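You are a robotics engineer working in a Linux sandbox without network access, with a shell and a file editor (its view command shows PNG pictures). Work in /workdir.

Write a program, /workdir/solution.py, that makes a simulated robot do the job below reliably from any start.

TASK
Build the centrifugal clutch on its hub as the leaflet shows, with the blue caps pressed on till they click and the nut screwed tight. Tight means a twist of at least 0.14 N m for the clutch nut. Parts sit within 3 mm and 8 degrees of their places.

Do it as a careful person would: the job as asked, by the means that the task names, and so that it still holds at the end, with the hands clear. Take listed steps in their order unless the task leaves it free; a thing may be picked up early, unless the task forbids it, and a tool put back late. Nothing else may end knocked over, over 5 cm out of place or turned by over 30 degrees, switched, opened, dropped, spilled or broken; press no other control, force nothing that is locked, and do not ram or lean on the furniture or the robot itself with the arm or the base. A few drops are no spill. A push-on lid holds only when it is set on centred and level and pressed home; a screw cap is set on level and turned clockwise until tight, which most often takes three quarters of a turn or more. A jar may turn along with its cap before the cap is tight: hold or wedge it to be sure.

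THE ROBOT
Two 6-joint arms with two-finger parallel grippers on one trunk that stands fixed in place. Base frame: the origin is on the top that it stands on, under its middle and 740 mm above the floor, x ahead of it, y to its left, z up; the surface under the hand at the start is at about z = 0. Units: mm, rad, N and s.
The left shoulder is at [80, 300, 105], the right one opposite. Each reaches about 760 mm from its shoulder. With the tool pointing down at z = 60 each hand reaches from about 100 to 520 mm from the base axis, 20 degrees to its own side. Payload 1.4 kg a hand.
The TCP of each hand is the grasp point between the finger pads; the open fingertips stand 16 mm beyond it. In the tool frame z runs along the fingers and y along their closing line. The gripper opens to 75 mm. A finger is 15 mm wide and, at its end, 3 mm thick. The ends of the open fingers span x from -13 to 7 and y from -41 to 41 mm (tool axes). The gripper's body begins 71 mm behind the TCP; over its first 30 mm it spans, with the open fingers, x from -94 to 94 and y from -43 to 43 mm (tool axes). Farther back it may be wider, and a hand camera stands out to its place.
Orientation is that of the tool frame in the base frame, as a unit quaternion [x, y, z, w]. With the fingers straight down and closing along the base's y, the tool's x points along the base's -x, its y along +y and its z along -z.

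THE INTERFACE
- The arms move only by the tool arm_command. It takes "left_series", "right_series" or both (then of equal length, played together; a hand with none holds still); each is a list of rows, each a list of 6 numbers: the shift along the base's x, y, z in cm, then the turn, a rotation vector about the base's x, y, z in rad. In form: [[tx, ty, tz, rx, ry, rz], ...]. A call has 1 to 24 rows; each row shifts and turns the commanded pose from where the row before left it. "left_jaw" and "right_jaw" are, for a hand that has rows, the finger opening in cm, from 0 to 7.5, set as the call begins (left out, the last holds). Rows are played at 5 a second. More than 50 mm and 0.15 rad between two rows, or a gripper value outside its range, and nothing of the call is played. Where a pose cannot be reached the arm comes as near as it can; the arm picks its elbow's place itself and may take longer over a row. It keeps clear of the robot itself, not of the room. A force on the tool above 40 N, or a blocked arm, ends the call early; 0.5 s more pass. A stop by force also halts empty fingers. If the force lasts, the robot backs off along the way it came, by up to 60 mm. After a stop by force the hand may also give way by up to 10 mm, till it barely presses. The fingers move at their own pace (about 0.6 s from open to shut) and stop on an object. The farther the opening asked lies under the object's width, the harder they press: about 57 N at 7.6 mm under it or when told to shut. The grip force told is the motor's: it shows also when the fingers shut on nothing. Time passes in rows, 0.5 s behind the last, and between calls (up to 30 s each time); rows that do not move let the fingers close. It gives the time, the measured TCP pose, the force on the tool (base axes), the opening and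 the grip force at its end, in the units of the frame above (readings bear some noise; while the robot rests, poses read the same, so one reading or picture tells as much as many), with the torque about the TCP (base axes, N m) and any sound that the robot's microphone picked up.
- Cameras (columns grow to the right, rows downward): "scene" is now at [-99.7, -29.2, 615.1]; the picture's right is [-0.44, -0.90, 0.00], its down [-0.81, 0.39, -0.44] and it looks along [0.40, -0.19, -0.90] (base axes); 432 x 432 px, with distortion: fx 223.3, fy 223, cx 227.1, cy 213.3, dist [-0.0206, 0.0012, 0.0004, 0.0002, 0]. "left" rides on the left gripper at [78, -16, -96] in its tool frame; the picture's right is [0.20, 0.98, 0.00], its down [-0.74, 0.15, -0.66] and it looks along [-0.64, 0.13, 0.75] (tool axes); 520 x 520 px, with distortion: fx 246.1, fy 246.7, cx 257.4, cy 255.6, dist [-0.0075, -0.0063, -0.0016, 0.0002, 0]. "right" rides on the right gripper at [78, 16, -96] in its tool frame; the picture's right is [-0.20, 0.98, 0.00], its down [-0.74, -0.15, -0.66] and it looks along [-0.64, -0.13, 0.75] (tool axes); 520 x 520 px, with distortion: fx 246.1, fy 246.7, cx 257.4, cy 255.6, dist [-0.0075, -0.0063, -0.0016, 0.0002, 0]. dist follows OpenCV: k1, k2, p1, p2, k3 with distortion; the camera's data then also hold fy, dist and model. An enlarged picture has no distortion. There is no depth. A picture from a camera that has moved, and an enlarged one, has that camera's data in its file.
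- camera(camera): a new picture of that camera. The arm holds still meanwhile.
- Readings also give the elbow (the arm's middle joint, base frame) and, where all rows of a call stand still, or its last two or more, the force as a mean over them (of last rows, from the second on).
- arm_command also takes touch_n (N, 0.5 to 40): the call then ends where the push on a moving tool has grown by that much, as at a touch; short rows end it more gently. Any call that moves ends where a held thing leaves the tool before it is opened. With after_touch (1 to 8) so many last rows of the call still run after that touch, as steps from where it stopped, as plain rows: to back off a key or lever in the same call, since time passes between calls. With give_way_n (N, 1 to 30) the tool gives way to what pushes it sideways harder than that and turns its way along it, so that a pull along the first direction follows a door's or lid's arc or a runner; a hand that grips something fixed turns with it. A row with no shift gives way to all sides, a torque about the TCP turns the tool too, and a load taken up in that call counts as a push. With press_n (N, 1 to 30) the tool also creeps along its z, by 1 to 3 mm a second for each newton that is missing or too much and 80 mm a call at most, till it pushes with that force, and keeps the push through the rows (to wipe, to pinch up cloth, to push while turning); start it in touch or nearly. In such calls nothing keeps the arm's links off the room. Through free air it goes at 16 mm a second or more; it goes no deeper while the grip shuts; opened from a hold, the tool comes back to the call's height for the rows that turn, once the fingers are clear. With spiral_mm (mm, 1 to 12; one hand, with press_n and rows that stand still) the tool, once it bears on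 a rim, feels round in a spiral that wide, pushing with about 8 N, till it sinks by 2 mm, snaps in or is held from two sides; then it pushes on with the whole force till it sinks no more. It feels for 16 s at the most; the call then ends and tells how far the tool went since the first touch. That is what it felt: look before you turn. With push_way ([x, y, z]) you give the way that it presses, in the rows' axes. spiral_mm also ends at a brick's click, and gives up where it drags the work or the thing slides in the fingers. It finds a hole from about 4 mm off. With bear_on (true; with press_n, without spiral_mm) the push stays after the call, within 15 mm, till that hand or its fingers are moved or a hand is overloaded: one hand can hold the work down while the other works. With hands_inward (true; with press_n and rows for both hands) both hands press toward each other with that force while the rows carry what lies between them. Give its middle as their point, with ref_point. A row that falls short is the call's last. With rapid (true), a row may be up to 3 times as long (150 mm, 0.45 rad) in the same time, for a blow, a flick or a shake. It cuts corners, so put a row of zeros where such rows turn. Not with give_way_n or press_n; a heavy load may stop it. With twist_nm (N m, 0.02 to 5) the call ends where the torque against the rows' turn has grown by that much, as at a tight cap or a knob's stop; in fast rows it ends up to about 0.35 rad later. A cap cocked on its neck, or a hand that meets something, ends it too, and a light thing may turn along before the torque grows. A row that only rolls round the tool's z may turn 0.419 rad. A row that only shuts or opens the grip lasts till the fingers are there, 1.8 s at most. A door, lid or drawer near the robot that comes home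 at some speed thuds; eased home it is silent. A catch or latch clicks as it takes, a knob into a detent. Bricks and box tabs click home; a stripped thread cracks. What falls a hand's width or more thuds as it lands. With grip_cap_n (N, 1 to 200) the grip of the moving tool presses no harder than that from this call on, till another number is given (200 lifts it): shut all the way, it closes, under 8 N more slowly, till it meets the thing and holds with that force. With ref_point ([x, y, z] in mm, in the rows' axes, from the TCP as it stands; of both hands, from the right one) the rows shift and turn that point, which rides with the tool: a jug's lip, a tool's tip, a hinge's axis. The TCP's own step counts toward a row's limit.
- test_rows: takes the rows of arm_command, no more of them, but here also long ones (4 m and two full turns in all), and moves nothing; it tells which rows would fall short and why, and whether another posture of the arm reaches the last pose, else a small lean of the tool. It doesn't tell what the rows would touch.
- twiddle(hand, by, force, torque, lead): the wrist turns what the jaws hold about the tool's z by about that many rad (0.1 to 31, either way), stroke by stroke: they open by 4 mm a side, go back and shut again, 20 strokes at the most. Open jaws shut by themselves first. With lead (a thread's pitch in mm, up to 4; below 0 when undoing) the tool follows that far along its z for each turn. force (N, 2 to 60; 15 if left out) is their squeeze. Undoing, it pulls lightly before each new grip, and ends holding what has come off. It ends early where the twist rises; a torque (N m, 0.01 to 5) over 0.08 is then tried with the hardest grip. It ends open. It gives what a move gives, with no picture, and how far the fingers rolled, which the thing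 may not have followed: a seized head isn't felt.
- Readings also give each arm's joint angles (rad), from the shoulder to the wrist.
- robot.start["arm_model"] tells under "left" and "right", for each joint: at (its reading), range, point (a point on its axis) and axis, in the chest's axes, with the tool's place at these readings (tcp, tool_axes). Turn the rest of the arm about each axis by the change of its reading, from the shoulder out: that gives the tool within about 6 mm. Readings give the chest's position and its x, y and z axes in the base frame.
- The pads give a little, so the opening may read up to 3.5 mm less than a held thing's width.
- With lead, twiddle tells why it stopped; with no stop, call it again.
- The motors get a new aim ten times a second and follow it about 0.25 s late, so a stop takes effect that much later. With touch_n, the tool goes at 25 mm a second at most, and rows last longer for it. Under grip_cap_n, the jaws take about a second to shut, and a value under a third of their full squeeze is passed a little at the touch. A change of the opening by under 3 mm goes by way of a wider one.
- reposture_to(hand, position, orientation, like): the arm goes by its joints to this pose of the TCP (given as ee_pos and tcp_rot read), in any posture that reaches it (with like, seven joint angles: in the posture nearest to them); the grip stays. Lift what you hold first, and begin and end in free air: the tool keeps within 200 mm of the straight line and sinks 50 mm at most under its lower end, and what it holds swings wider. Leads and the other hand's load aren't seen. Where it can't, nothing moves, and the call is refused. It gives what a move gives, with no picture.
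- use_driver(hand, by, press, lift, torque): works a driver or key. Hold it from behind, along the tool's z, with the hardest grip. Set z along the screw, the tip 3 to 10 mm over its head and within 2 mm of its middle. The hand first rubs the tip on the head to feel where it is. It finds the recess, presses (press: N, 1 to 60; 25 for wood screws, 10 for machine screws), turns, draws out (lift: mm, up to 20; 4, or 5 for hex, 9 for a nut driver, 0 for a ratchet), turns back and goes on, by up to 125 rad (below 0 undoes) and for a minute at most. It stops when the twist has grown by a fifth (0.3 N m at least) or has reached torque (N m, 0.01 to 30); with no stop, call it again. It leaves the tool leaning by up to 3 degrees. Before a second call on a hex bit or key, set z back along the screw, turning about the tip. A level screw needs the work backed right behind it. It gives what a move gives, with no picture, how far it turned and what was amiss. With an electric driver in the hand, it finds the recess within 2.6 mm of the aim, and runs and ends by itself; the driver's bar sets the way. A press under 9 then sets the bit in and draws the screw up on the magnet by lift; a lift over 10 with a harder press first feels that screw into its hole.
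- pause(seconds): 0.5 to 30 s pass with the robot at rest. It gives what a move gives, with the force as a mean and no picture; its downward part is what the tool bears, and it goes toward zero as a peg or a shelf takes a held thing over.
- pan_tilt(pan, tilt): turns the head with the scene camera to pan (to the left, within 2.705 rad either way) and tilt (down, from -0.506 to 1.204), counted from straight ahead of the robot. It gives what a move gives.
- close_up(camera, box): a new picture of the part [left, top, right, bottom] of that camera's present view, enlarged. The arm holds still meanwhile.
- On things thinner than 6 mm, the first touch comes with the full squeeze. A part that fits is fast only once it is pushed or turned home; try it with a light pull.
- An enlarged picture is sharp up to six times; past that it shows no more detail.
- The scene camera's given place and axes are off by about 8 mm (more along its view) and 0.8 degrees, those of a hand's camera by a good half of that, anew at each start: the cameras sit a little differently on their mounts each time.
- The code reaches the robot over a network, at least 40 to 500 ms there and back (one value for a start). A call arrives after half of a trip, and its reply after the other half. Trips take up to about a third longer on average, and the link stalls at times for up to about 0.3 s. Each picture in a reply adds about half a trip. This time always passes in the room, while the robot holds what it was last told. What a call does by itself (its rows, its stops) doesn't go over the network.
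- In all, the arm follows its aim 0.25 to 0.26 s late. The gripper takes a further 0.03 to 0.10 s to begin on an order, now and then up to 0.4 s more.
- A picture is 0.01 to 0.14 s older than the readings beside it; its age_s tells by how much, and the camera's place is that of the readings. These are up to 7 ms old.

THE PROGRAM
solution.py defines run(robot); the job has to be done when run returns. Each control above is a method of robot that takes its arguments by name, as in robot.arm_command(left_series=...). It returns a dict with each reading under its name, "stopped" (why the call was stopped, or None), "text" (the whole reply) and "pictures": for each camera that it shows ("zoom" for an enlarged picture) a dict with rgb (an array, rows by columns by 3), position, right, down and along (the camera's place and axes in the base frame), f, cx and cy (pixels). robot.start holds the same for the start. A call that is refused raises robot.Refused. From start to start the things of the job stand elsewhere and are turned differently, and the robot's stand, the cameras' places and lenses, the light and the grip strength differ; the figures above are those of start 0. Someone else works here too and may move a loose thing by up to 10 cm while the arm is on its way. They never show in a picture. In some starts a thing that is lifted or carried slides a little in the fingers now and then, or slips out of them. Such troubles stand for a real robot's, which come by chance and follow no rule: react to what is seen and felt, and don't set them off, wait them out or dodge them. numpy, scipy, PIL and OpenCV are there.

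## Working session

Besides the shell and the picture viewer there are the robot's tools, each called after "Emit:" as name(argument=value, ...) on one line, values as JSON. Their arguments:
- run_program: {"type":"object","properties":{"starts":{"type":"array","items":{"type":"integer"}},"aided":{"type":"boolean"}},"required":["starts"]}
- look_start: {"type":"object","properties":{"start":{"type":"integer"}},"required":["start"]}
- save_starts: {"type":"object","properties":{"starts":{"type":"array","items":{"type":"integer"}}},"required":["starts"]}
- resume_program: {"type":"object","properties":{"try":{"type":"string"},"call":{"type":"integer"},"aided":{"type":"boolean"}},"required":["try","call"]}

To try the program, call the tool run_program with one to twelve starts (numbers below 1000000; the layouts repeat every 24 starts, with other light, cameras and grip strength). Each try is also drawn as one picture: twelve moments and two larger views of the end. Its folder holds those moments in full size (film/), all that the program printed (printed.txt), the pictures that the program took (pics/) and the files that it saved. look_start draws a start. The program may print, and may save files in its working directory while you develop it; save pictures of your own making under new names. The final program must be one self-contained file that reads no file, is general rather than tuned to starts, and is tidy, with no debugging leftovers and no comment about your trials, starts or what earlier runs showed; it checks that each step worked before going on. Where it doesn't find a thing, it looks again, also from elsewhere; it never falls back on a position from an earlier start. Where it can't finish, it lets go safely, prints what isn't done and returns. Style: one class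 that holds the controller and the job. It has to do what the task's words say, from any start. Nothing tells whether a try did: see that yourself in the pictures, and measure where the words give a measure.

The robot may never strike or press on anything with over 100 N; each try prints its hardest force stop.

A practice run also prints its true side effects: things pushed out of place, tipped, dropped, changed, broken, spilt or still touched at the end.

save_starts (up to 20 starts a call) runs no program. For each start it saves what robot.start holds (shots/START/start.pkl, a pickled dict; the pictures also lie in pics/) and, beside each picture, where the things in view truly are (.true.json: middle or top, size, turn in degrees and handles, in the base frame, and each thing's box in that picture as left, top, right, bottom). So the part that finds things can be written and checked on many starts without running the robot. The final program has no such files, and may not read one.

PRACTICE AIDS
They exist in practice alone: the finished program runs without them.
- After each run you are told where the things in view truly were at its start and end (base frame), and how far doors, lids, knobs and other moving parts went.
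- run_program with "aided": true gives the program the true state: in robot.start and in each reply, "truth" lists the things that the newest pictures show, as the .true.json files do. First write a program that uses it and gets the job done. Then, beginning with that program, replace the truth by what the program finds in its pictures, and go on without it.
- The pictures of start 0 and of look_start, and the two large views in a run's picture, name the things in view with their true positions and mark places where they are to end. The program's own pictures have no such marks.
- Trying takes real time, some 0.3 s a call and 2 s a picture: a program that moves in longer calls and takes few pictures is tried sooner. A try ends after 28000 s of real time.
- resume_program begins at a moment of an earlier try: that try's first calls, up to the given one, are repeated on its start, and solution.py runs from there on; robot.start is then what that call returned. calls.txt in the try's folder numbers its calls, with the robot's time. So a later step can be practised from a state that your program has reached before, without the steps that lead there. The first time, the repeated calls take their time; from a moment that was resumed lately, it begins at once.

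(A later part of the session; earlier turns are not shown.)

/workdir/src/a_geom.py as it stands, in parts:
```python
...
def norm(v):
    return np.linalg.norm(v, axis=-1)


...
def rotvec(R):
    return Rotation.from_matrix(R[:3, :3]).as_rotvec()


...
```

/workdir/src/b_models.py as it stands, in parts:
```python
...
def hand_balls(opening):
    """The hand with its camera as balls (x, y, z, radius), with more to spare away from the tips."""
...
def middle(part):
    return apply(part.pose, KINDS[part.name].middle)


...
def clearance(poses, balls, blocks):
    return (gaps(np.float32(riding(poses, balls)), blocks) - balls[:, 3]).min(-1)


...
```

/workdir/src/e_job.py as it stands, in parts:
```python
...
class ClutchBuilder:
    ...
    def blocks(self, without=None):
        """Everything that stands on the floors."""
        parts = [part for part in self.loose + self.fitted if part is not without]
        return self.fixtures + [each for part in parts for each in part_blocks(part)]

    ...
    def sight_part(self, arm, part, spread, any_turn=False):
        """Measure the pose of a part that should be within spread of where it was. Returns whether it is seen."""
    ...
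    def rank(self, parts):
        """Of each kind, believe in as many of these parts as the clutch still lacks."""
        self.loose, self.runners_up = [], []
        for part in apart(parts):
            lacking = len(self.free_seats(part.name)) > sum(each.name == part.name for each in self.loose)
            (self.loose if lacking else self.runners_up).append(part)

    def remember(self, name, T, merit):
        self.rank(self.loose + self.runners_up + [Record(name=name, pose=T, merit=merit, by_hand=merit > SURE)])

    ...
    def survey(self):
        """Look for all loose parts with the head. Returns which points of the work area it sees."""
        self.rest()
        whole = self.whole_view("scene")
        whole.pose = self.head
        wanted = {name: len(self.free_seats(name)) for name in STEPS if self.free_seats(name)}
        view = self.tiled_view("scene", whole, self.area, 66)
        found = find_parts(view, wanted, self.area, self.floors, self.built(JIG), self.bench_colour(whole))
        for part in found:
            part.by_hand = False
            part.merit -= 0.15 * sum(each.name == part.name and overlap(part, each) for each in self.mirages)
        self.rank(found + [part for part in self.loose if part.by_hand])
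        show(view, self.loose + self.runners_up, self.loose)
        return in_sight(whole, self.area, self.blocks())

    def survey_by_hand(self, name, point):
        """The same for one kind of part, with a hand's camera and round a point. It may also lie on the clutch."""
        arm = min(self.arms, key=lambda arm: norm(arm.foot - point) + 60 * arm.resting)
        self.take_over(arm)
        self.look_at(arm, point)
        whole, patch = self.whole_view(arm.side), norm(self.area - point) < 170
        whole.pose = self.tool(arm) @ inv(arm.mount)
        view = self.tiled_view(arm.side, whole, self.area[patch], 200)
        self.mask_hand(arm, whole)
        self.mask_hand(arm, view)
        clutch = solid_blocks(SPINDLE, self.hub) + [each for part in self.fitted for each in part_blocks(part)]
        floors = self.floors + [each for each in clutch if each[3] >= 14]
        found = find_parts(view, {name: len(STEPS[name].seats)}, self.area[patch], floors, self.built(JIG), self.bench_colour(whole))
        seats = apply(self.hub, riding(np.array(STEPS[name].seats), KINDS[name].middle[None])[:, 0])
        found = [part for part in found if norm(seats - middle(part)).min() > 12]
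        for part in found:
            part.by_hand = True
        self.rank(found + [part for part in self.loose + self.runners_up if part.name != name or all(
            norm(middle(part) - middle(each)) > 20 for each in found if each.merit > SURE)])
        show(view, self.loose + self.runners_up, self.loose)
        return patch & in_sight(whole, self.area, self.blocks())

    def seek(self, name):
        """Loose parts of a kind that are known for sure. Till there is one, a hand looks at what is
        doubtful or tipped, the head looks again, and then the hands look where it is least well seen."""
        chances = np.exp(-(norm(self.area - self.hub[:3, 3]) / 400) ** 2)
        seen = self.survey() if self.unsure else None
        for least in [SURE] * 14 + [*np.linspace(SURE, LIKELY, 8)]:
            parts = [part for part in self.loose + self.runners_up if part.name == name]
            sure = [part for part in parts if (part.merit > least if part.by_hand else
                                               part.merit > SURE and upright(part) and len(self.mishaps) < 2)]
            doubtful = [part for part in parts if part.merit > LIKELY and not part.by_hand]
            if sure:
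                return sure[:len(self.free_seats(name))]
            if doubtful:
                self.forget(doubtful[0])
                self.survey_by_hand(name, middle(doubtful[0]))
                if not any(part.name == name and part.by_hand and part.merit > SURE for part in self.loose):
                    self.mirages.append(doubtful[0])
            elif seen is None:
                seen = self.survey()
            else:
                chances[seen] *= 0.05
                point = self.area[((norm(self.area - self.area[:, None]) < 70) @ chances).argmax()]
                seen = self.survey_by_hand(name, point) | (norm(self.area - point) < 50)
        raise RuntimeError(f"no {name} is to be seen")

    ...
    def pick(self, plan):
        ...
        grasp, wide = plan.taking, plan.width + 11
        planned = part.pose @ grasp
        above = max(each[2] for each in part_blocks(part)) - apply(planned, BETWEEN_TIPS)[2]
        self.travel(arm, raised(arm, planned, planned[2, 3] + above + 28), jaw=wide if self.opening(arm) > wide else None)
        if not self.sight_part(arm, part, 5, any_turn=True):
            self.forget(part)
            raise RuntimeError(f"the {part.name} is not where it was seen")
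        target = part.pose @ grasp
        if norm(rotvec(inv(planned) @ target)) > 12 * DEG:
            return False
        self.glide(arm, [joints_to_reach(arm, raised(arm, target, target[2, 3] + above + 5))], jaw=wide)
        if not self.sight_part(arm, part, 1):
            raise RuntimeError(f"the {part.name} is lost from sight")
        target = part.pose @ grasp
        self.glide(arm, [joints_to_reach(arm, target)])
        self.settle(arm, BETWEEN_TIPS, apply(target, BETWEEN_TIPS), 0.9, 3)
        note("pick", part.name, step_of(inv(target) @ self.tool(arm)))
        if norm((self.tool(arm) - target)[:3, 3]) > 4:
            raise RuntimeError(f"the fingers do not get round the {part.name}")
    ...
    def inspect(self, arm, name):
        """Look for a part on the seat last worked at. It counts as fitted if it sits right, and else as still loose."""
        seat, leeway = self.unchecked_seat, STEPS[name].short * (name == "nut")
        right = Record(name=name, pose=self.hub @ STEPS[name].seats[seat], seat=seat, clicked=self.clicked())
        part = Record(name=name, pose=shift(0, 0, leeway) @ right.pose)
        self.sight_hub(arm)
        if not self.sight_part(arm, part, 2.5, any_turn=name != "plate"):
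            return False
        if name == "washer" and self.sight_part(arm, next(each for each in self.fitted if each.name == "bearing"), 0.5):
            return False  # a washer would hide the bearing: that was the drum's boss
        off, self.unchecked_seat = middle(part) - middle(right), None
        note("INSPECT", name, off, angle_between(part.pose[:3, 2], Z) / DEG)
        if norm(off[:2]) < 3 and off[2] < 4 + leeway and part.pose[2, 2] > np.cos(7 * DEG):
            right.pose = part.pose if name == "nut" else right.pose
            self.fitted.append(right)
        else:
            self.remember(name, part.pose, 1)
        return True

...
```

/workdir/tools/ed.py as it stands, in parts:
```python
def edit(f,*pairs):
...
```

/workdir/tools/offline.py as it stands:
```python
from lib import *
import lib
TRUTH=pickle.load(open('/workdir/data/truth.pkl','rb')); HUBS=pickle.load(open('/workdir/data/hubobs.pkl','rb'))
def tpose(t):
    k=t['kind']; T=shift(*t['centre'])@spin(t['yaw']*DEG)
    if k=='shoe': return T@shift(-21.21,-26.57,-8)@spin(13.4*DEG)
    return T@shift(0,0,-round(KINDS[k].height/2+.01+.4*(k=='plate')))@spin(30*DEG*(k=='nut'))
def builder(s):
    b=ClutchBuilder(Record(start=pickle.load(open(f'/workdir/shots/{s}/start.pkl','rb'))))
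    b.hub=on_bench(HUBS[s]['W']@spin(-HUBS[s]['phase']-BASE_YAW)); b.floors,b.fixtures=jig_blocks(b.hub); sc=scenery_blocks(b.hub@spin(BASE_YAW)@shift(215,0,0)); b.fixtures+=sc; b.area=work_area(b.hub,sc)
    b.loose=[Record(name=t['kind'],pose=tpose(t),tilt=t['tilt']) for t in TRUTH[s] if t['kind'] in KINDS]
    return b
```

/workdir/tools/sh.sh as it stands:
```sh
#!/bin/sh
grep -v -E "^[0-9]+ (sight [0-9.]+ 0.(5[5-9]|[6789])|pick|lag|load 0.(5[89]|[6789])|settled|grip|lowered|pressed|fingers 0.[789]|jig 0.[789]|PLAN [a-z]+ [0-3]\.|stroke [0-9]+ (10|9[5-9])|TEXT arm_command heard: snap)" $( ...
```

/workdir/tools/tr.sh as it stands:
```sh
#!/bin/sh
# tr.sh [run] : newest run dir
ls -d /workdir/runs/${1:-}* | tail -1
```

```bash
cd /workdir && cat src/a_geom.py
```

```text
"""Build a centrifugal clutch on its hub with a two-armed robot.

The arms are soft and their readings are a few millimetres and degrees off, so
every grasp and every fit is steered by the hand's own camera: edge models of
the hub, the parts and the fingertips are fitted to enlarged pictures.
Lengths are in mm, angles in rad, and a pose is a 4 x 4 matrix.
"""
from itertools import islice, product
from types import SimpleNamespace as Record

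import cv2
import numpy as np
from scipy.spatial import ConvexHull
from scipy.spatial.distance import cdist
from scipy.spatial.transform import Rotation

DEG = np.pi / 180
X, Y, Z = np.eye(3)


# ---------------------------------------------------------------- poses

def norm(v):
    return np.linalg.norm(v, axis=-1)


def unit(v):
    return v / np.maximum(norm(v), 1e-9)[..., None]


def rot(vector):
    """The rotation matrix of a rotation vector."""
    return cv2.Rodrigues(np.asarray(vector, float))[0]


def rotvec(R):
    return Rotation.from_matrix(R[:3, :3]).as_rotvec()


def pose(R=None, p=(0, 0, 0)):
    T = np.eye(4)
    if R is not None:
        T[:3, :3] = R[:3, :3]
    T[:3, 3] = p
    return T


def shift(x, y, z):
    return pose(p=(x, y, z))


def spin(angle):
    return pose(rot(Z * angle))


def inv(T):
    return pose(T[:3, :3].T, -T[:3, :3].T @ T[:3, 3])


def apply(T, points):
    return np.asarray(points, float) @ T[:3, :3].T + T[:3, 3]


def nudge(step):
    """The pose of a small step: a shift and a rotation vector."""
    return pose(rot(step[3:]), step[:3])


def step_of(T):
    return np.r_[T[:3, 3], rotvec(T)]


def swing(a, b):
    """The shortest rotation that takes direction a to direction b."""
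    axis = np.cross(a, b)
    if norm(axis) < 1e-9:
        axis = np.cross(a, [0.6, 0.8, 0]) * 1e-8
    return rot(axis / norm(axis) * np.arctan2(norm(axis), np.dot(a, b)))


def angle_between(a, b):
    return np.arctan2(norm(np.cross(a, b)), np.dot(a, b))


def heading(v):
    return np.arctan2(v[1], v[0])


def wrap(angle, period=2 * np.pi):
    return (angle + period / 2) % period - period / 2


def polar(radius, angle):
    return np.stack([radius * np.cos(angle), radius * np.sin(angle)], -1)


# ---------------------------------------------------------------- shapes
# A shape has sharp edges (point, tangent), samples of its round walls for
# their outline (x, y, radius, z, slope), and upright solids that hide things.

def shape(edges=(), walls=(), solids=(), hulls=()):
    return Record(edges=np.reshape(edges, (-1, 6)), walls=np.reshape(walls, (-1, 5)),
                  solids=list(solids), hulls=list(hulls))


def join(*shapes):
    return shape(np.vstack([s.edges for s in shapes]), np.vstack([s.walls for s in shapes]),
                 sum((s.solids for s in shapes), []), sum((s.hulls for s in shapes), []))


def fractions(length, step):
    n = max(1, int(round(length / step)))
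    return (np.arange(n) + 0.5) / n


def line(a, b, step=1.5):
    a, b = np.asarray(a, float), np.asarray(b, float)
    t = fractions(norm(b - a), step)[:, None]
    return shape(np.c_[a + t * (b - a), np.tile(unit(b - a), (len(t), 1))])


def rim(radius, z, at=(0, 0)):
    a = 2 * np.pi * fractions(18 * np.sqrt(radius), 1)
    return shape(np.c_[at + polar(radius, a), np.full(len(a), z), polar(1, a + np.pi / 2), 0 * a])


def tube(radius, z0, z1, at=(0, 0), bore=0.0, top_radius=None, step=1.0):
    """A round wall without its rims."""
    top_radius = radius if top_radius is None else top_radius
    slope = (radius - top_radius) / (z1 - z0)
    walls = [(*at, radius + t * (top_radius - radius), z0 + t * (z1 - z0), slope)
             for t in fractions(z1 - z0, step)]
    solid = Record(at=np.array(at, float), radius=min(radius, top_radius), bore=bore,
                   z0=z0, z1=z1, inside=None)
    return shape(walls=walls, solids=[solid])


def prism(corners, z0, z1, step=1.5):
    """An upright prism over a polygon."""
    corners = np.asarray(corners, float)
    ahead = np.roll(corners, -1, 0) - corners
    sharp = (unit(ahead) * unit(np.roll(ahead, 1, 0))).sum(1) < 0.8
    lines = [line((*c, z), (*(c + d), z), step) for c, d in zip(corners, ahead) for z in (z0, z1)]
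    lines += [line((*c, z0), (*c, z1), step) for c in corners[sharp]]
    radius = norm(corners).max() + 1
    inside = np.zeros((int(8 * radius) + 1,) * 2, np.uint8)
    cv2.fillPoly(inside, [np.round(4 * (corners + radius)).astype(np.int32)], 1)
    solid = Record(at=np.zeros(2), radius=radius, bore=0.0, z0=z0, z1=z1,
                   inside=cv2.erode(inside, np.ones((3, 3), np.uint8)) > 0)
    return join(*lines, shape(solids=[solid]))


def outline(form, eye):
    """Points and tangents of all the edges and contours of a shape seen from eye."""
    found = [form.edges]
    if len(form.walls):
        at, (radius, z, slope) = form.walls[:, :2], form.walls[:, 2:].T
        cosine = (radius - slope * (eye[2] - z)) / np.maximum(norm(eye[:2] - at), 1e-6)
        seen = np.abs(cosine) < 0.95
        for side in (-1, 1):
            out = polar(1, heading((eye[:2] - at).T) + side * np.arccos(np.clip(cosine, -1, 1)))
            tangent = unit(np.c_[-slope[:, None] * out, np.ones(len(z))])
            found.append(np.c_[at + radius[:, None] * out, z, tangent][seen])
    for hull in form.hulls:
        rays = (hull - eye) @ swing(Z, unit(hull.mean(0) - eye))
        ring = hull[cv2.convexHull(np.float32(rays[:, :2] / rays[:, 2:] * 1000), returnPoints=False)[:, 0]]
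        found += [line(a, b, 0.8).edges for a, b in zip(ring, np.roll(ring, -1, 0))
                  if max(a[2], b[2]) > hull[:, 2].min() + 1]
    return np.vstack(found)


def hidden(form, points, eye, margin):
    """Which points have one of the shape's solids, grown by margin, between them and eye."""
    ray = eye - points
    rise = np.where(np.abs(ray[:, 2]) < 1e-6, 1e-6, ray[:, 2])
    run = np.maximum((ray[:, :2] ** 2).sum(1), 1e-9)
    result = np.zeros(len(points), bool)
    for solid in form.solids:
        ta, tb = (solid.z0 + 0.1 - points[:, 2]) / rise, (solid.z1 - 0.1 - points[:, 2]) / rise
        t0, t1 = np.maximum(np.minimum(ta, tb), 0), np.minimum(np.maximum(ta, tb), 1)
        start = points[:, :2] - solid.at
        nearest = np.clip(-(start * ray[:, :2]).sum(1) / run, t0, t1)
        hit = (t0 < t1) & (norm(start + nearest[:, None] * ray[:, :2]) < solid.radius + margin)
        if hit.any() and (solid.bore or solid.inside is not None):
            t = t0[hit, None] + (t1 - t0)[hit, None] * np.linspace(0, 1, 12)
            path = start[hit, None] + t[..., None] * ray[hit, None, :2]
            if solid.inside is None:
                hit[hit] = norm(path).max(1) > solid.bore - margin
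            else:
                cell = np.clip(np.round(4 * (path + solid.radius)), 0, len(solid.inside) - 1).astype(int)
                hit[hit] = solid.inside[cell[..., 1], cell[..., 0]].any(1)
        result |= hit
    for hull in form.hulls if margin > 0 else ():
        faces = ConvexHull(hull).equations
        outside, rate = points @ faces[:, :3].T + faces[:, 3] - margin, ray @ faces[:, :3].T + 1e-9
        result |= np.where(rate < 0, -outside / rate, 0).max(1) < np.where(rate > 0, -outside / rate, 1).min(1)
    return result


# ---------------------------------------------------------------- pictures

def make_view(picture):
    """A picture with its lens and the camera's pose as the robot reads it."""
    axes = np.array([picture["right"], picture["down"], picture["along"]]).T
    lens = np.array([[picture["f"], 0, picture["cx"]],
                     [0, picture.get("fy", picture["f"]), picture["cy"]], [0, 0, 1]])
    return Record(rgb=picture["rgb"], smooth=cv2.GaussianBlur(np.float32(picture["rgb"]), (0, 0), 0.8),
                  lens=lens, f=picture["f"], dist=np.array(picture.get("dist", np.zeros(5)), float),
                  pose=pose(Rotation.from_matrix(axes).as_matrix(), picture["position"]),
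                  masked=np.zeros(picture["rgb"].shape[:2], np.uint8))


def crop(view, pixel, half):
    left, top = np.maximum(np.round(pixel - half), 0).astype(int)
    box = np.s_[top:top + int(2 * half), left:left + int(2 * half)]
    return Record(rgb=view.rgb[box], smooth=view.smooth[box], masked=view.masked[box], f=view.f, dist=view.dist,
                  lens=view.lens - [[0, 0, left], [0, 0, top], [0, 0, 0]], pose=view.pose)


def project(view, points):
    """The pixels of points given in the camera's frame."""
    points = np.asarray(points, float)
    xy = np.clip(points[..., :2] / np.maximum(points[..., 2:], 1), -1.7, 1.7)
    if view.dist.any():
        k1, k2, p1, p2, k3 = view.dist
        x, y, r2 = xy[..., 0], xy[..., 1], (xy ** 2).sum(-1)
        gain = 1 + r2 * (k1 + r2 * (k2 + r2 * k3))
        xy = np.stack([x * gain + 2 * p1 * x * y + p2 * (r2 + 2 * x * x),
                       y * gain + 2 * p2 * x * y + p1 * (r2 + 2 * y * y)], -1)
    return xy * np.diag(view.lens)[:2] + view.lens[:2, 2]


def on_plane(view, pixels, z):
    """Where the rays through these pixels meet the level plane at height z."""
    xy = cv2.undistortPoints(np.array(pixels, float).reshape(-1, 1, 2), view.lens, view.dist)[:, 0]
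    rays = np.c_[xy, np.ones(len(xy))] @ view.pose[:3, :3].T
    return view.pose[:3, 3] + rays * (z - view.pose[2, 3]) / np.minimum(rays[:, 2:], -1e-3)


def sample(image, pixels):
    pixels = np.float32(pixels)
    return cv2.remap(image, pixels[..., 0], pixels[..., 1], cv2.INTER_LINEAR,
                     borderMode=cv2.BORDER_REPLICATE)


def in_picture(view, pixels, border=3):
    size = np.array(view.masked.shape[::-1])
    cell = np.clip(np.round(pixels), 0, size - 1).astype(int)
    within = ((pixels > border) & (pixels < size - 1 - border)).all(-1)
    return within & (view.masked[cell[..., 1], cell[..., 0]] == 0)


def visible_edges(view, form, T, others=()):
    """Points, pixels and picture normals of the edges that a shape at T shows to the camera."""
    eye = inv(T)[:3, 3]
    edges = outline(form, eye)
    points = apply(T, edges[:, :3])
    pixels = project(view, points)
    along = project(view, points + edges[:, 3:] @ T[:3, :3].T * 0.1) - pixels
    keep = in_picture(view, pixels) & (points[:, 2] > 20)
    keep &= norm(along) > 0.02 * view.f / np.maximum(points[:, 2], 20)
    keep[keep] = ~hidden(form, edges[keep, :3], eye, -0.1)
    for other, where in others:
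        back = inv(where)
        keep[keep] = ~hidden(other, apply(back, points[keep]), back[:3, 3], 0.6)
    return edges[keep, :3], pixels[keep], unit(along[keep]) @ [[0, 1], [-1, 0]]


def edge_profiles(view, pixels, normals, reach):
    """The colour contrast across each edge point, for offsets from -reach to reach."""
    offsets = np.arange(-reach - 1, reach + 2)
    across = pixels[:, None] + offsets[:, None] * normals[:, None]
    side = (normals @ [[0, 1.3], [-1.3, 0]])[:, None]
    colour = sum(sample(view.smooth, across + k * side) for k in (-1, 0, 1)) / 3
    level = colour[:, 1:-1].mean(-1)
    return norm(colour[:, 2:] - colour[:, :-2]) / np.sqrt((level + 25) / 125) / 2


def nearest_edges(view, pixels, normals, reach):
    """For each point the offset of the likeliest picture edge, and how much it counts."""
    span = int(np.ceil(reach)) + 1
    contrast = edge_profiles(view, pixels, normals, span)
    before, here, after = contrast[:, :-2], contrast[:, 1:-1], contrast[:, 2:]
    offsets = np.arange(1 - span, span)
    strength = np.where((here >= before) & (here > after), np.clip(here - 1.3, 0, None), 0)
    strength = strength / (strength + 2.5)
    best = (strength * np.exp(-(offsets / (0.8 * reach)) ** 2)).argmax(1)
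    a, b, c, weight = (v[np.arange(len(best)), best] for v in (before, here, after, strength))
    return offsets[best] + np.clip((c - a) / np.maximum(2 * (2 * b - a - c), 1e-6), -0.5, 0.5), weight


def fit(view, form, T, spread, reach, others=(), prior=None):
    """Fit a shape's pose T (camera frame) to the picture's edges.

    spread holds the six standard deviations of the pose about prior in the shape's own axes,
    and reach is how many pixels the first guess may be off. Of the shape's edges, shown is the share
    that nothing else hides, and the score is the share of those that the picture confirms.
    """
    prior = T if prior is None else prior
    stiffness = np.diag(1 / np.square(spread)) if np.ndim(spread) == 1 else np.linalg.inv(spread)
    reaches = [max(2.5, reach * 0.62 ** k) for k in range(3 + int(np.log(max(reach / 2.5, 1)) / 0.48))]
    for reach in reaches:
        points, pixels, normals = visible_edges(view, form, T, others)
        if len(points) < 12:
            return Record(pose=prior, score=0.0, shown=0.0, info=np.zeros((6, 6)))
        offset, weight = nearest_edges(view, pixels, normals, reach)
        seen = apply(T, points)
        pull = np.c_[normals, -(normals * seen[:, :2]).sum(1) / seen[:, 2]] * view.f / seen[:, 2:]
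        pull = pull @ T[:3, :3]
        J = np.c_[pull, np.cross(points, pull)]
        drift, step = step_of(inv(prior) @ T), np.zeros(6)
        for scale in (0.6, 0.4, 0.3):
            w = weight / (1 + ((offset - J @ step) / (scale * reach)) ** 2) ** 2 / (0.6 * reach) ** 2
            info = J.T @ (J * w[:, None])
            step = np.linalg.solve(info + stiffness, J.T @ (w * offset) - stiffness @ drift)
        T = T @ nudge(step)
    eye = inv(T)[:3, 3]
    crowded = np.exp(-cdist(pixels, pixels, "sqeuclidean") * (T[2, 3] / view.f / 1.7) ** 2).sum(1)
    score = np.average(np.minimum(1.5 * weight, 1) * np.exp(-((offset - J @ step) / 1.3) ** 2), weights=1 / crowded)
    shown = len(points) / max(np.sum(~hidden(form, outline(form, eye)[:, :3], eye, -0.1)), 1)
    return Record(pose=T, score=score, shown=shown, info=info)


def edge_field(image):
    """Per pixel the edge direction as a doubled-angle vector, long where the edge is clear."""
    image = cv2.GaussianBlur(np.float32(image), (0, 0), 0.7)
    gx, gy = (cv2.Sobel(image, -1, dx, 1 - dx, scale=1 / 8) for dx in (1, 0))
    xx, yy, xy = (gx * gx).sum(-1), (gy * gy).sum(-1), (gx * gy).sum(-1)
    floor = 0.4 * (image.mean(-1) + 25)
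    return np.dstack([xx - yy, 2 * xy]) / (xx + yy + floor)[..., None]


def match_edges(field, pixels, normals, centre):
    """For each place of the field, how well edges drawn round centre match when moved there."""
    half = int(np.abs(pixels - centre).max()) + 2
    cells = np.round(pixels - centre).astype(int) + half
    kernel = np.zeros((2 * half + 1, 2 * half + 1, 2), np.float32)
    np.add.at(kernel, (cells[:, 1], cells[:, 0]), polar(1 / len(cells), 2 * heading(normals.T)))
    return sum(cv2.filter2D(field[..., k], -1, kernel[..., k], borderType=cv2.BORDER_CONSTANT)
               for k in (0, 1))


def search(view, form, guesses, radius, grain, others=(), keep=3):
    """The best poses among the guesses (camera frame), each slid sideways by up to radius."""
    scale = min(1.0, guesses[0][2, 3] / view.f / grain)
    field = edge_field(cv2.resize(view.rgb, None, fx=scale, fy=scale, interpolation=cv2.INTER_AREA))
    field[cv2.resize(view.masked, field.shape[1::-1], interpolation=cv2.INTER_NEAREST) > 0] = 0
    grid = np.dstack(np.meshgrid(np.arange(field.shape[1]), np.arange(field.shape[0])))
    unmasked = Record(**{**vars(view), "masked": np.zeros_like(view.masked)})
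    found = []
    for T in guesses:
        points, pixels, normals = visible_edges(unmasked, form, T, others)
        if len(points) < 12:
            continue
        pixels = (pixels + 0.5) * scale - 0.5
        centre, cell = np.round(pixels.mean(0)), apply(T, points.mean(0))[2] / view.f / scale
        away = norm(grid - centre) * cell / radius
        score = np.where(away < 1, match_edges(field, pixels, normals, centre) * (1 - 0.15 * away ** 2), -1)
        for _ in range(keep):
            row, column = np.unravel_index(score.argmax(), score.shape)
            found.append((score[row, column], shift(*(grid[row, column] - centre) * cell, 0) @ T))
            score[max(row - 3, 0):row + 4, max(column - 3, 0):column + 4] = -1
    return [T for _, T in sorted(found, key=lambda item: -item[0])[:keep]]


def locate(view, form, guesses, radius, grain, spread, others=(), keep=3):
    """The best fit, beginning at the middle guess or wherever a search round the guesses leads."""
    starts = [guesses[len(guesses) // 2], *search(view, form, guesses, radius, grain, others, keep)]
    return best(fit(view, form, T, spread, max(3.0, 2.2 * grain * view.f / T[2, 3]), others) for T in starts)


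def best(fits):
    return max(fits, key=lambda found: found.score)
```

```bash
cd /workdir && for r in 032 035 036_start48; do tail -1 $(tools/tr.sh $r)/trace.txt; awk '{print $2}' $(tools/tr.sh $r)/calls.txt | sort | uniq -c | sort -rn | head -5; done; head -5 $(tools/tr.sh 035)/calls.txt; cat tools/ed.py; nproc
```

```text
1025 END t=2000
      1 999.9
      1 998.3
      1 997.3
      1 996.3
      1 995.4
901 END t=1609 21:15:40 {'close_up': 318, 'arm_command': 808, 'pan_tilt': 1, 'camera': 32}
      1 996.1
      1 995.9
      1 994.4
      1 993.1
      1 992.1
683 END t=1149 21:46:27 {'close_up': 203, 'arm_command': 783, 'pan_tilt': 1, 'camera': 5}
      1 998.3
      1 998.0
      1 996.9
      1 992.1
      1 986.6
1 0.1 s close_up
2 0.6 s close_up
3 4.8 s arm_command
4 8.7 s arm_command
5 10.1 s pan_tilt
def edit(f,*pairs):
    s=open(f).read()
    for a,b in zip(pairs[::2],pairs[1::2]):
        if isinstance(a,tuple):
            assert s.count(a[0])==1,(s.count(a[0]),a[0]); i=s.index(a[0]); j=s.index(a[1],i+1) if a[1] else len(s); s=s[:i]+b+s[j:]
        else:
            assert s.count(a)==1,(s.count(a),a); s=s.replace(a,b)
    open(f,'w').write(s)
2
```

```bash
cd /workdir && cat > /tmp/e1.py <<'EOF'
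import sys; sys.path.insert(0,'/workdir/tools')
from ed import edit
edit('src/e_job.py',
"""self.rank(self.loose + self.runners_up + [Record(name=name, pose=T, merit=merit, by_hand=merit > SURE)])""",
"""part = Record(name=name, pose=T, merit=merit, by_hand=merit > SURE, aimed_at=False)
        self.rank(self.loose + self.runners_up + [part])""",
"""            part.by_hand = False
            part.merit -=""","""            part.by_hand = part.aimed_at = False
            part.merit -=""",
"""            part.by_hand = True
""","""            part.by_hand, part.aimed_at = True, norm(middle(part) - point) < 25
""",
"""if part.merit > LIKELY and not part.by_hand]""","""if part.merit > LIKELY and not part.aimed_at]""",
"""        if norm(rotvec(inv(planned) @ target)) > 12 * DEG:
            return False
""","""        room = clearance(target, hand_balls(wide), self.blocks(part))
        if room < -3 or norm(rotvec(inv(planned) @ target)) > 12 * DEG:
            return False
""",
"""        if name == "washer" and self.sight_part(arm, next(each for each in self.fitted if each.name == "bearing"), 0.5):
""","""        bearing = Record(name="bearing", pose=self.hub @ STEPS["bearing"].seats[0])
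        if name == "washer" and self.sight_part(arm, bearing, 0.5):
""")
EOF
python3 /tmp/e1.py; grep -n "def built" -A2 src/e_job.py; cat tools/plantest.py
```

```text
213:    def built(self, base, without=None):
214-        return [(base, self.hub)] + [(KINDS[part.name].form, part.pose) for part in self.fitted if part is not without]
215-
from offline import *
import time,multiprocessing
cv2.setNumThreads(1)
lib.note=lambda *a:None
def job(s):
    t0=time.time(); b=builder(s%24)
    hub,off,parts,leaf=pickle.load(open('data/found%d.pkl'%s,'rb'))
    b.hub=hub; b.floors,b.fixtures=jig_blocks(hub); sc=scenery_blocks(leaf); b.fixtures+=sc
    tr=b.loose; b.loose=[]
    for t in tr:
        c=[p for p in parts if p.name==t.name and norm((middle(p)-middle(t)-off)[:2])<10]
        t.pose=shift(*off[:2],0)@t.pose
        b.loose.append(c[0] if c else t)
    o=['%d hub %d,%d stroke %d/%d:'%(s,*hub[:2,3],*[len(b.stroke(a)) for a in b.arms])]
    for name,step in STEPS.items():
        while b.free_seats(name):
            ps=[p for p in b.loose if p.name==name]
            d=b.plan_fitting(ps); plan=d if d.cost<4 else cheapest([d,b.plan_relay(ps)])
            if plan.cost==np.inf:
                o.append('%s NONE'%name); plan=Record(part=ps[0],index=0,place=hub@step.seats[b.free_seats(name)[0]]); d=plan
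            elif plan is not d:
                o.append('%s%s relay %s %.1f<%.1f'%(name,'' if upright(plan.part) else 'T',plan.arm.side[0],plan.cost,d.cost)); b.relays+=upright(plan.part); plan.part.pose=plan.place; continue
            else: o.append(plan.arm.side[0] if d.cost<4 else '%s %s %.1f'%(name,plan.arm.side[0],d.cost))
            b.relays=0; b.loose=[p for p in b.loose if p is not plan.part]; b.fitted.append(Record(name=name,pose=plan.place,seat=b.free_seats(name)[plan.index]))
    print(' '.join(o),'%.0fs'%(time.time()-t0),flush=True)
if __name__=='__main__': multiprocessing.Pool(2).map(job,[int(a) for a in sys.argv[1:]] or [s for s in range(24) if s!=4],1)
```

```bash
cd /workdir && grep -n "aimed_at\|room < -3\|bearing" src/e_job.py
```

```text
335:        part = Record(name=name, pose=T, merit=merit, by_hand=merit > SURE, aimed_at=False)
350:            part.by_hand = part.aimed_at = False
372:            part.by_hand, part.aimed_at = True, norm(middle(part) - point) < 25
387:            doubtful = [part for part in parts if part.merit > LIKELY and not part.aimed_at]
498:        if room < -3 or norm(rotvec(inv(planned) @ target)) > 12 * DEG:
605:        bearing = Record(name="bearing", pose=self.hub @ STEPS["bearing"].seats[0])
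606:        if name == "washer" and self.sight_part(arm, bearing, 0.5):
607:            return False  # a washer would hide the bearing: that was the drum's boss
```

```bash
cd /workdir && cat > /tmp/e1.py <<'EOF'
import sys; sys.path.insert(0,'/workdir/tools')
from ed import edit
edit('src/e_job.py',
"""        bearing = Record(name="bearing", pose=self.hub @ STEPS["bearing"].seats[0])
        if name == "washer" and self.sight_part(arm, bearing, 0.5):
""",
"""        if name == "washer" and any(self.sight_part(arm, each, 0.5) for each in self.fitted if each.name == "bearing"):
""")
EOF
python3 /tmp/e1.py; cd /workdir; timeout 500 python3 tools/plantest.py 2 7 9 10 11 12 17 19 23; cat solution.py
```

```text
7 hub 307,-73 stroke 0/46: l bushT relay r 2.7<inf r bushT relay l 4.9<inf r r l r l r r r r r r bearing l 5.2 r r nut relay l 6.5<inf r 6s
2 hub 267,-82 stroke 0/46: l l bushT relay l 2.6<inf r r r r l r shoe r 4.6 r r l r r r l r 10s
9 hub 302,79 stroke 45/0: l l l l l damperT relay l 7.7<inf l l l r r l l capT relay r 4.4<inf l l r l l 5s
10 hub 310,-136 stroke 0/45: r r r r r r r r r r r r capT relay l 3.6<inf r r r r r 5s
11 hub 294,68 stroke 46/0: l r l l l l l l r r l l l l r l l 5s
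17 hub 319,-134 stroke 0/46: r r l r r damperT relay r 3.3<inf r r r r r r r r r r r r 5s
12 hub 310,70 stroke 45/0: l l bushT relay l 3.9<inf l l l l l l shoe relay r 4.3<inf l l l l capT relay l 4.7<inf r l r l l 11s
19 hub 313,-42 stroke 3/46: l l bushT relay l 2.8<inf r l r damperT relay l 7.8<inf r l r r r r l l r r l r 5s
23 hub 314,-131 stroke 0/45: r l l r r damperT relay r 3.7<inf r r r shoe relay l 11.1<inf r r r r r bearing relay l 5.0<7.1 r r r nut relay l 2.0<inf r 8s
import sys; sys.path.insert(0,'/workdir/tools')
from harness import *
def run(robot): full(robot)
```

Emit:
run_program(starts=[81])

```text
start 81: the program ran to its end; ended at 1303 s after 1000 calls; force stops 0; side effects: cl bearing is still touched; picture: runs/037_start81/film.png
truly, at the start (base frame, mm): rubber damper middle [411.0, 148.0, 7.0], turned 27.0 degrees; clutch shoe middle [444.0, -29.0, 8.0], turned 7.0 degrees; bronze pivot bush middle [468.0, 144.0, 8.0], turned -96.0 degrees; clutch shoe middle [260.0, -73.0, 8.0], turned -53.0 degrees; rubber damper middle [449.0, 41.0, 7.0], turned -128.0 degrees; clutch shoe middle [352.0, -77.0, 8.0], turned 19.0 degrees; side plate middle [157.0, -189.0, 6.0], turned 77.0 degrees; needle bearing middle [225.0, 134.0, 24.0], turned -80.0 degrees; sprocket drum middle [393.0, -267.0, 24.0], turned 21.0 degrees; thrust washer middle [316.0, 277.0, 11.0], turned -68.0 degrees; blue retaining cap middle [510.0, 323.0, 5.0], turned -167.0 degrees; blue retaining cap middle [412.0, 83.0, 5.0], turned -101.0 degrees; clutch nut middle [192.0, 281.0, 8.0], turned 176.0 degrees; cylinder head middle [445.0, -555.0, 12.0], turned -90.0 degrees; clutch leaflet middle [602.0, 60.0, 133.0], turned -91.0 degrees; gasket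 set carton middle [675.0, -430.0, 55.0], turned -94.0 degrees
truly, at the end (base frame, mm): clutch shoe middle [281.0, 57.0, 47.0], turned 149.0 degrees; clutch shoe middle [313.0, 102.0, 47.0], turned 31.0 degrees; clutch shoe middle [336.0, 50.0, 47.0], turned -90.0 degrees; side plate middle [310.0, 70.0, 61.0], turned 150.0 degrees; needle bearing middle [309.0, 68.0, 128.0], turned -74.0 degrees; sprocket drum middle [393.0, -267.0, 24.0], turned 21.0 degrees; thrust washer middle [316.0, 277.0, 11.0], turned -68.0 degrees; blue retaining cap middle [319.0, 34.0, 63.0], turned 56.0 degrees; blue retaining cap middle [274.0, 80.0, 63.0], turned 178.0 degrees; blue retaining cap middle [337.0, 96.0, 63.0], turned -81.0 degrees; clutch nut middle [192.0, 281.0, 8.0], turned 176.0 degrees; clutch leaflet middle [602.0, 60.0, 133.0], turned -91.0 degrees
Trying again: the bush does not go on.
Trying again: the shoe does not go on.
Trying again: the shoe does not go on.
```

```bash
cd /workdir && tools/sh.sh 037_start81
```

```text
32 SURVEY 17 cap 0.91T damper 0.76T
62:bush[-0.6 0.1 1.6] 83:bush[-0.8 0.4 1.6] 
124 TROUBLE the bush does not go on
132 sight 2.5 0.15 0.58 [-1.6 -1.2 0.4 -0.0 0.0 0.0]
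151 SURVEY 15 cap 0.91T damper 0.76T
180:bush[-0.5 -0.7 1.1] 212:damper[-0.5 0.1 0.9] 
243 sight 2.5 0.52 1.00 [-0.1 -0.0 0.8 0.0 0.1 -0.0]
243:damper[0.0 0.1 0.8] 
249 SURVEY 12 cap 0.91T damper 0.48Th
268 SURVEY 12 cap 0.91T damper 0.62T
274 SURVEY 12 cap 0.91T damper 0.66Th
274 PLAN damper inf 2.93
297 SURVEY 12 cap 0.91T damper 0.88h
324:damper[0.0 -0.4 1.2] 348:shoe[0.4 0.7 -0.2] 
390 TROUBLE the shoe does not go on
398 sight 2.5 0.31 0.41 [-1.5 -2.2 -12.0 0.2 -0.5 2.3]
417 SURVEY 10 cap 0.91T
442:shoe[-0.6 -0.0 -0.3] 
488 TROUBLE the shoe does not go on
496 sight 2.5 0.35 0.38 [-1.2 -2.2 -12.3 0.8 -0.2 -1.0]
515 SURVEY 9 cap 0.91T
545:shoe[0.2 -1.1 0.3] 572:plate[-0.4 -0.2 0.3] 598:cap[0.3 0.5 2.4] 629:cap[-0.4 0.3 2.3] 
643 SURVEY 5 cap 0.79Th
643 PLAN cap inf 4.14
666 SURVEY 5 cap 0.62Th
666 PLAN cap inf 7.25
687 SURVEY 5 cap 0.56Th
706 SURVEY 5 cap 0.56Th
713 SURVEY 5 cap 0.56Th
720 SURVEY 5 cap 0.56Th
728 SURVEY 5 cap 0.56Th
735 SURVEY 5 cap 0.68Th
735 PLAN cap inf 7.25
740 sight 1.5 0.51 0.95 [0.7 -0.6 0.5 2.6 1.0 0.0]
757 SURVEY 5 cap 0.56Th
776 SURVEY 5 cap 0.67T
782 SURVEY 5 cap 0.58Th
790 SURVEY 5 cap 0.58Th
797 SURVEY 5 cap 0.58Th
805 SURVEY 5 cap 0.58Th
812 SURVEY 5 cap 0.58Th
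819 SURVEY 5 cap 0.58Th
826 SURVEY 5 cap 0.58Th
833 SURVEY 5 cap 0.58Th
841 SURVEY 5 cap 0.58Th
848 SURVEY 5 cap 0.58Th
855 SURVEY 5 cap 0.58Th
862 SURVEY 5 cap 0.58Th
869 SURVEY 5 cap 0.58Th
876 SURVEY 5 cap 0.58Th
876 PLAN cap inf 6.94
897 SURVEY 5 cap 0.57h
916 SURVEY 5 cap 0.58
922 SURVEY 5 cap 0.59h
929 SURVEY 5 cap 0.59h
936 SURVEY 5 cap 0.59h
944 SURVEY 5 cap 0.59h
951 SURVEY 5 cap 0.82h
975:cap[-0.1 -0.1 1.8] 
1001 ABORT
1001 END t=1263 22:32:17 {'close_up': 271, 'arm_command': 713, 'pan_tilt': 1, 'camera': 33}
```

```bash
cd /workdir && d=$(tools/tr.sh 037_start81); awk '($1>=84 && $1<=125) || ($1>=151 && $1<=180)' $d/trace.txt | cut -c1-150
```

```text
84 lag [0.6 1.1 1.0 0.1 0.7 -0.1]
85 sight 5.2 0.85 1.00 [-1.1 -3.2 2.5 0.1 -0.2 0.0]
87 sight 1.7 0.83 1.00 [0.4 0.7 -0.1 0.1 -0.1 0.0]
91 pick bush [-0.4 -0.6 0.3 -0.2 -0.2 0.1]
92 grip 10.10 31.20
94 load 0.85 0.47 [1.9 -0.3 1.2 -0.2 -0.3 0.0]
95 lag [-1.1 -0.6 1.8 0.2 -0.3 0.1]
96 sight 1.4 0.75 0.92 [-0.8 0.1 -0.3 -0.0 -0.1 -0.0]
98 load 0.77 0.48 [0.5 0.2 0.6 0.1 0.1 0.0]
99 sight 0.8 0.72 0.78 [-0.2 0.3 0.0 0.3 -0.0 0.1]
105 settled [-0.8 -0.3 -0.0 -0.2 0.2 -0.0]
106 lowered 61.90 66.07 [3.2 -1.6 5.8] 10.10
107 lowered 61.90 66.14 [-1.6 1.7 3.8] 10.10
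108 lowered 61.90 66.14 [-0.9 2.2 4.0] 10.10
110 load 0.78 0.47 [-0.2 -0.0 -0.2 0.0 -0.2 0.0]
111 sight 0.9 0.72 0.76 [-1.1 -0.1 -0.1 0.2 -0.1 -0.2]
112 settled [0.2 -0.2 0.4 -0.3 0.1 -0.0]
113 lowered 61.90 65.79 [1.8 -3.3 5.0] 10.10
114 lowered 61.90 65.74 [-2.7 3.3 3.9] 10.10
115 lowered 61.90 65.74 [-0.8 1.6 3.2] 10.10
117 load 0.74 0.46 [-0.1 -0.0 -0.1 0.1 -0.1 -0.0]
118 sight 0.7 0.71 0.77 [-0.8 -0.0 0.1 0.1 -0.1 -0.1]
121 settled [-0.4 -0.4 -0.3 -0.0 -0.1 0.1]
122 lowered 61.90 65.66 [0.9 -1.5 5.5] 10.10
123 lowered 61.90 65.44 [-4.7 3.9 2.1] 10.10
124 lowered 61.90 65.67 [-1.0 1.8 4.2] 10.10
124 TROUBLE the bush does not go on
125 lag [-0.1 -1.2 -3.2 0.0 -0.2 0.1]
151 SURVEY 15 cap 0.91T damper 0.76T
151 PLAN bush 0.84 0.84
152 lag [-1.4 -1.5 -0.2 0.1 -0.5 0.0]
153 sight 20.0 0.81 0.98 [25.7 10.3 7.9 0.2 -2.5 -3.6]
154 lag [-0.6 2.1 -1.2 -0.2 0.5 0.0]
155 sight 5.7 0.89 1.00 [-1.5 -2.0 -0.2 -0.1 -0.5 -0.0]
157 sight 2.6 0.87 1.00 [-0.0 -0.6 -0.4 -0.1 0.1 -0.0]
160 pick bush [0.7 0.4 1.0 0.2 0.0 0.3]
161 grip 10.40 31.10
163 load 0.87 0.42 [-1.1 0.0 -0.5 -0.1 -0.3 0.0]
164 lag [-0.8 0.0 0.4 -0.1 -0.4 0.0]
165 sight 1.8 0.84 0.94 [-0.3 0.6 -0.6 -0.0 -0.4 -0.4]
167 load 0.88 0.43 [-0.1 0.0 -0.1 -0.0 -0.0 0.0]
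168 sight 0.9 0.79 0.82 [-0.7 -0.1 0.7 0.0 -0.0 -0.1]
173 settled [-0.4 0.3 0.2 0.0 -0.3 -0.2]
174 lowered 61.90 53.91 [1.9 3.2 1.0] 10.40
175 lowered 39.10 38.89 [0.7 2.5 3.8] 10.40
179 sight 1.1 0.78 0.90 [-0.4 0.1 -0.3 0.0 -0.0 -0.1]
180 sight 2.5 0.91 0.78 [0.3 0.8 1.1 -0.1 -0.0 0.0]
180 INSPECT bush [-0.5 -0.7 1.1] 0.11
180 CK t=194 clock 191.90
180 PLAN damper 1.04 1.04
```

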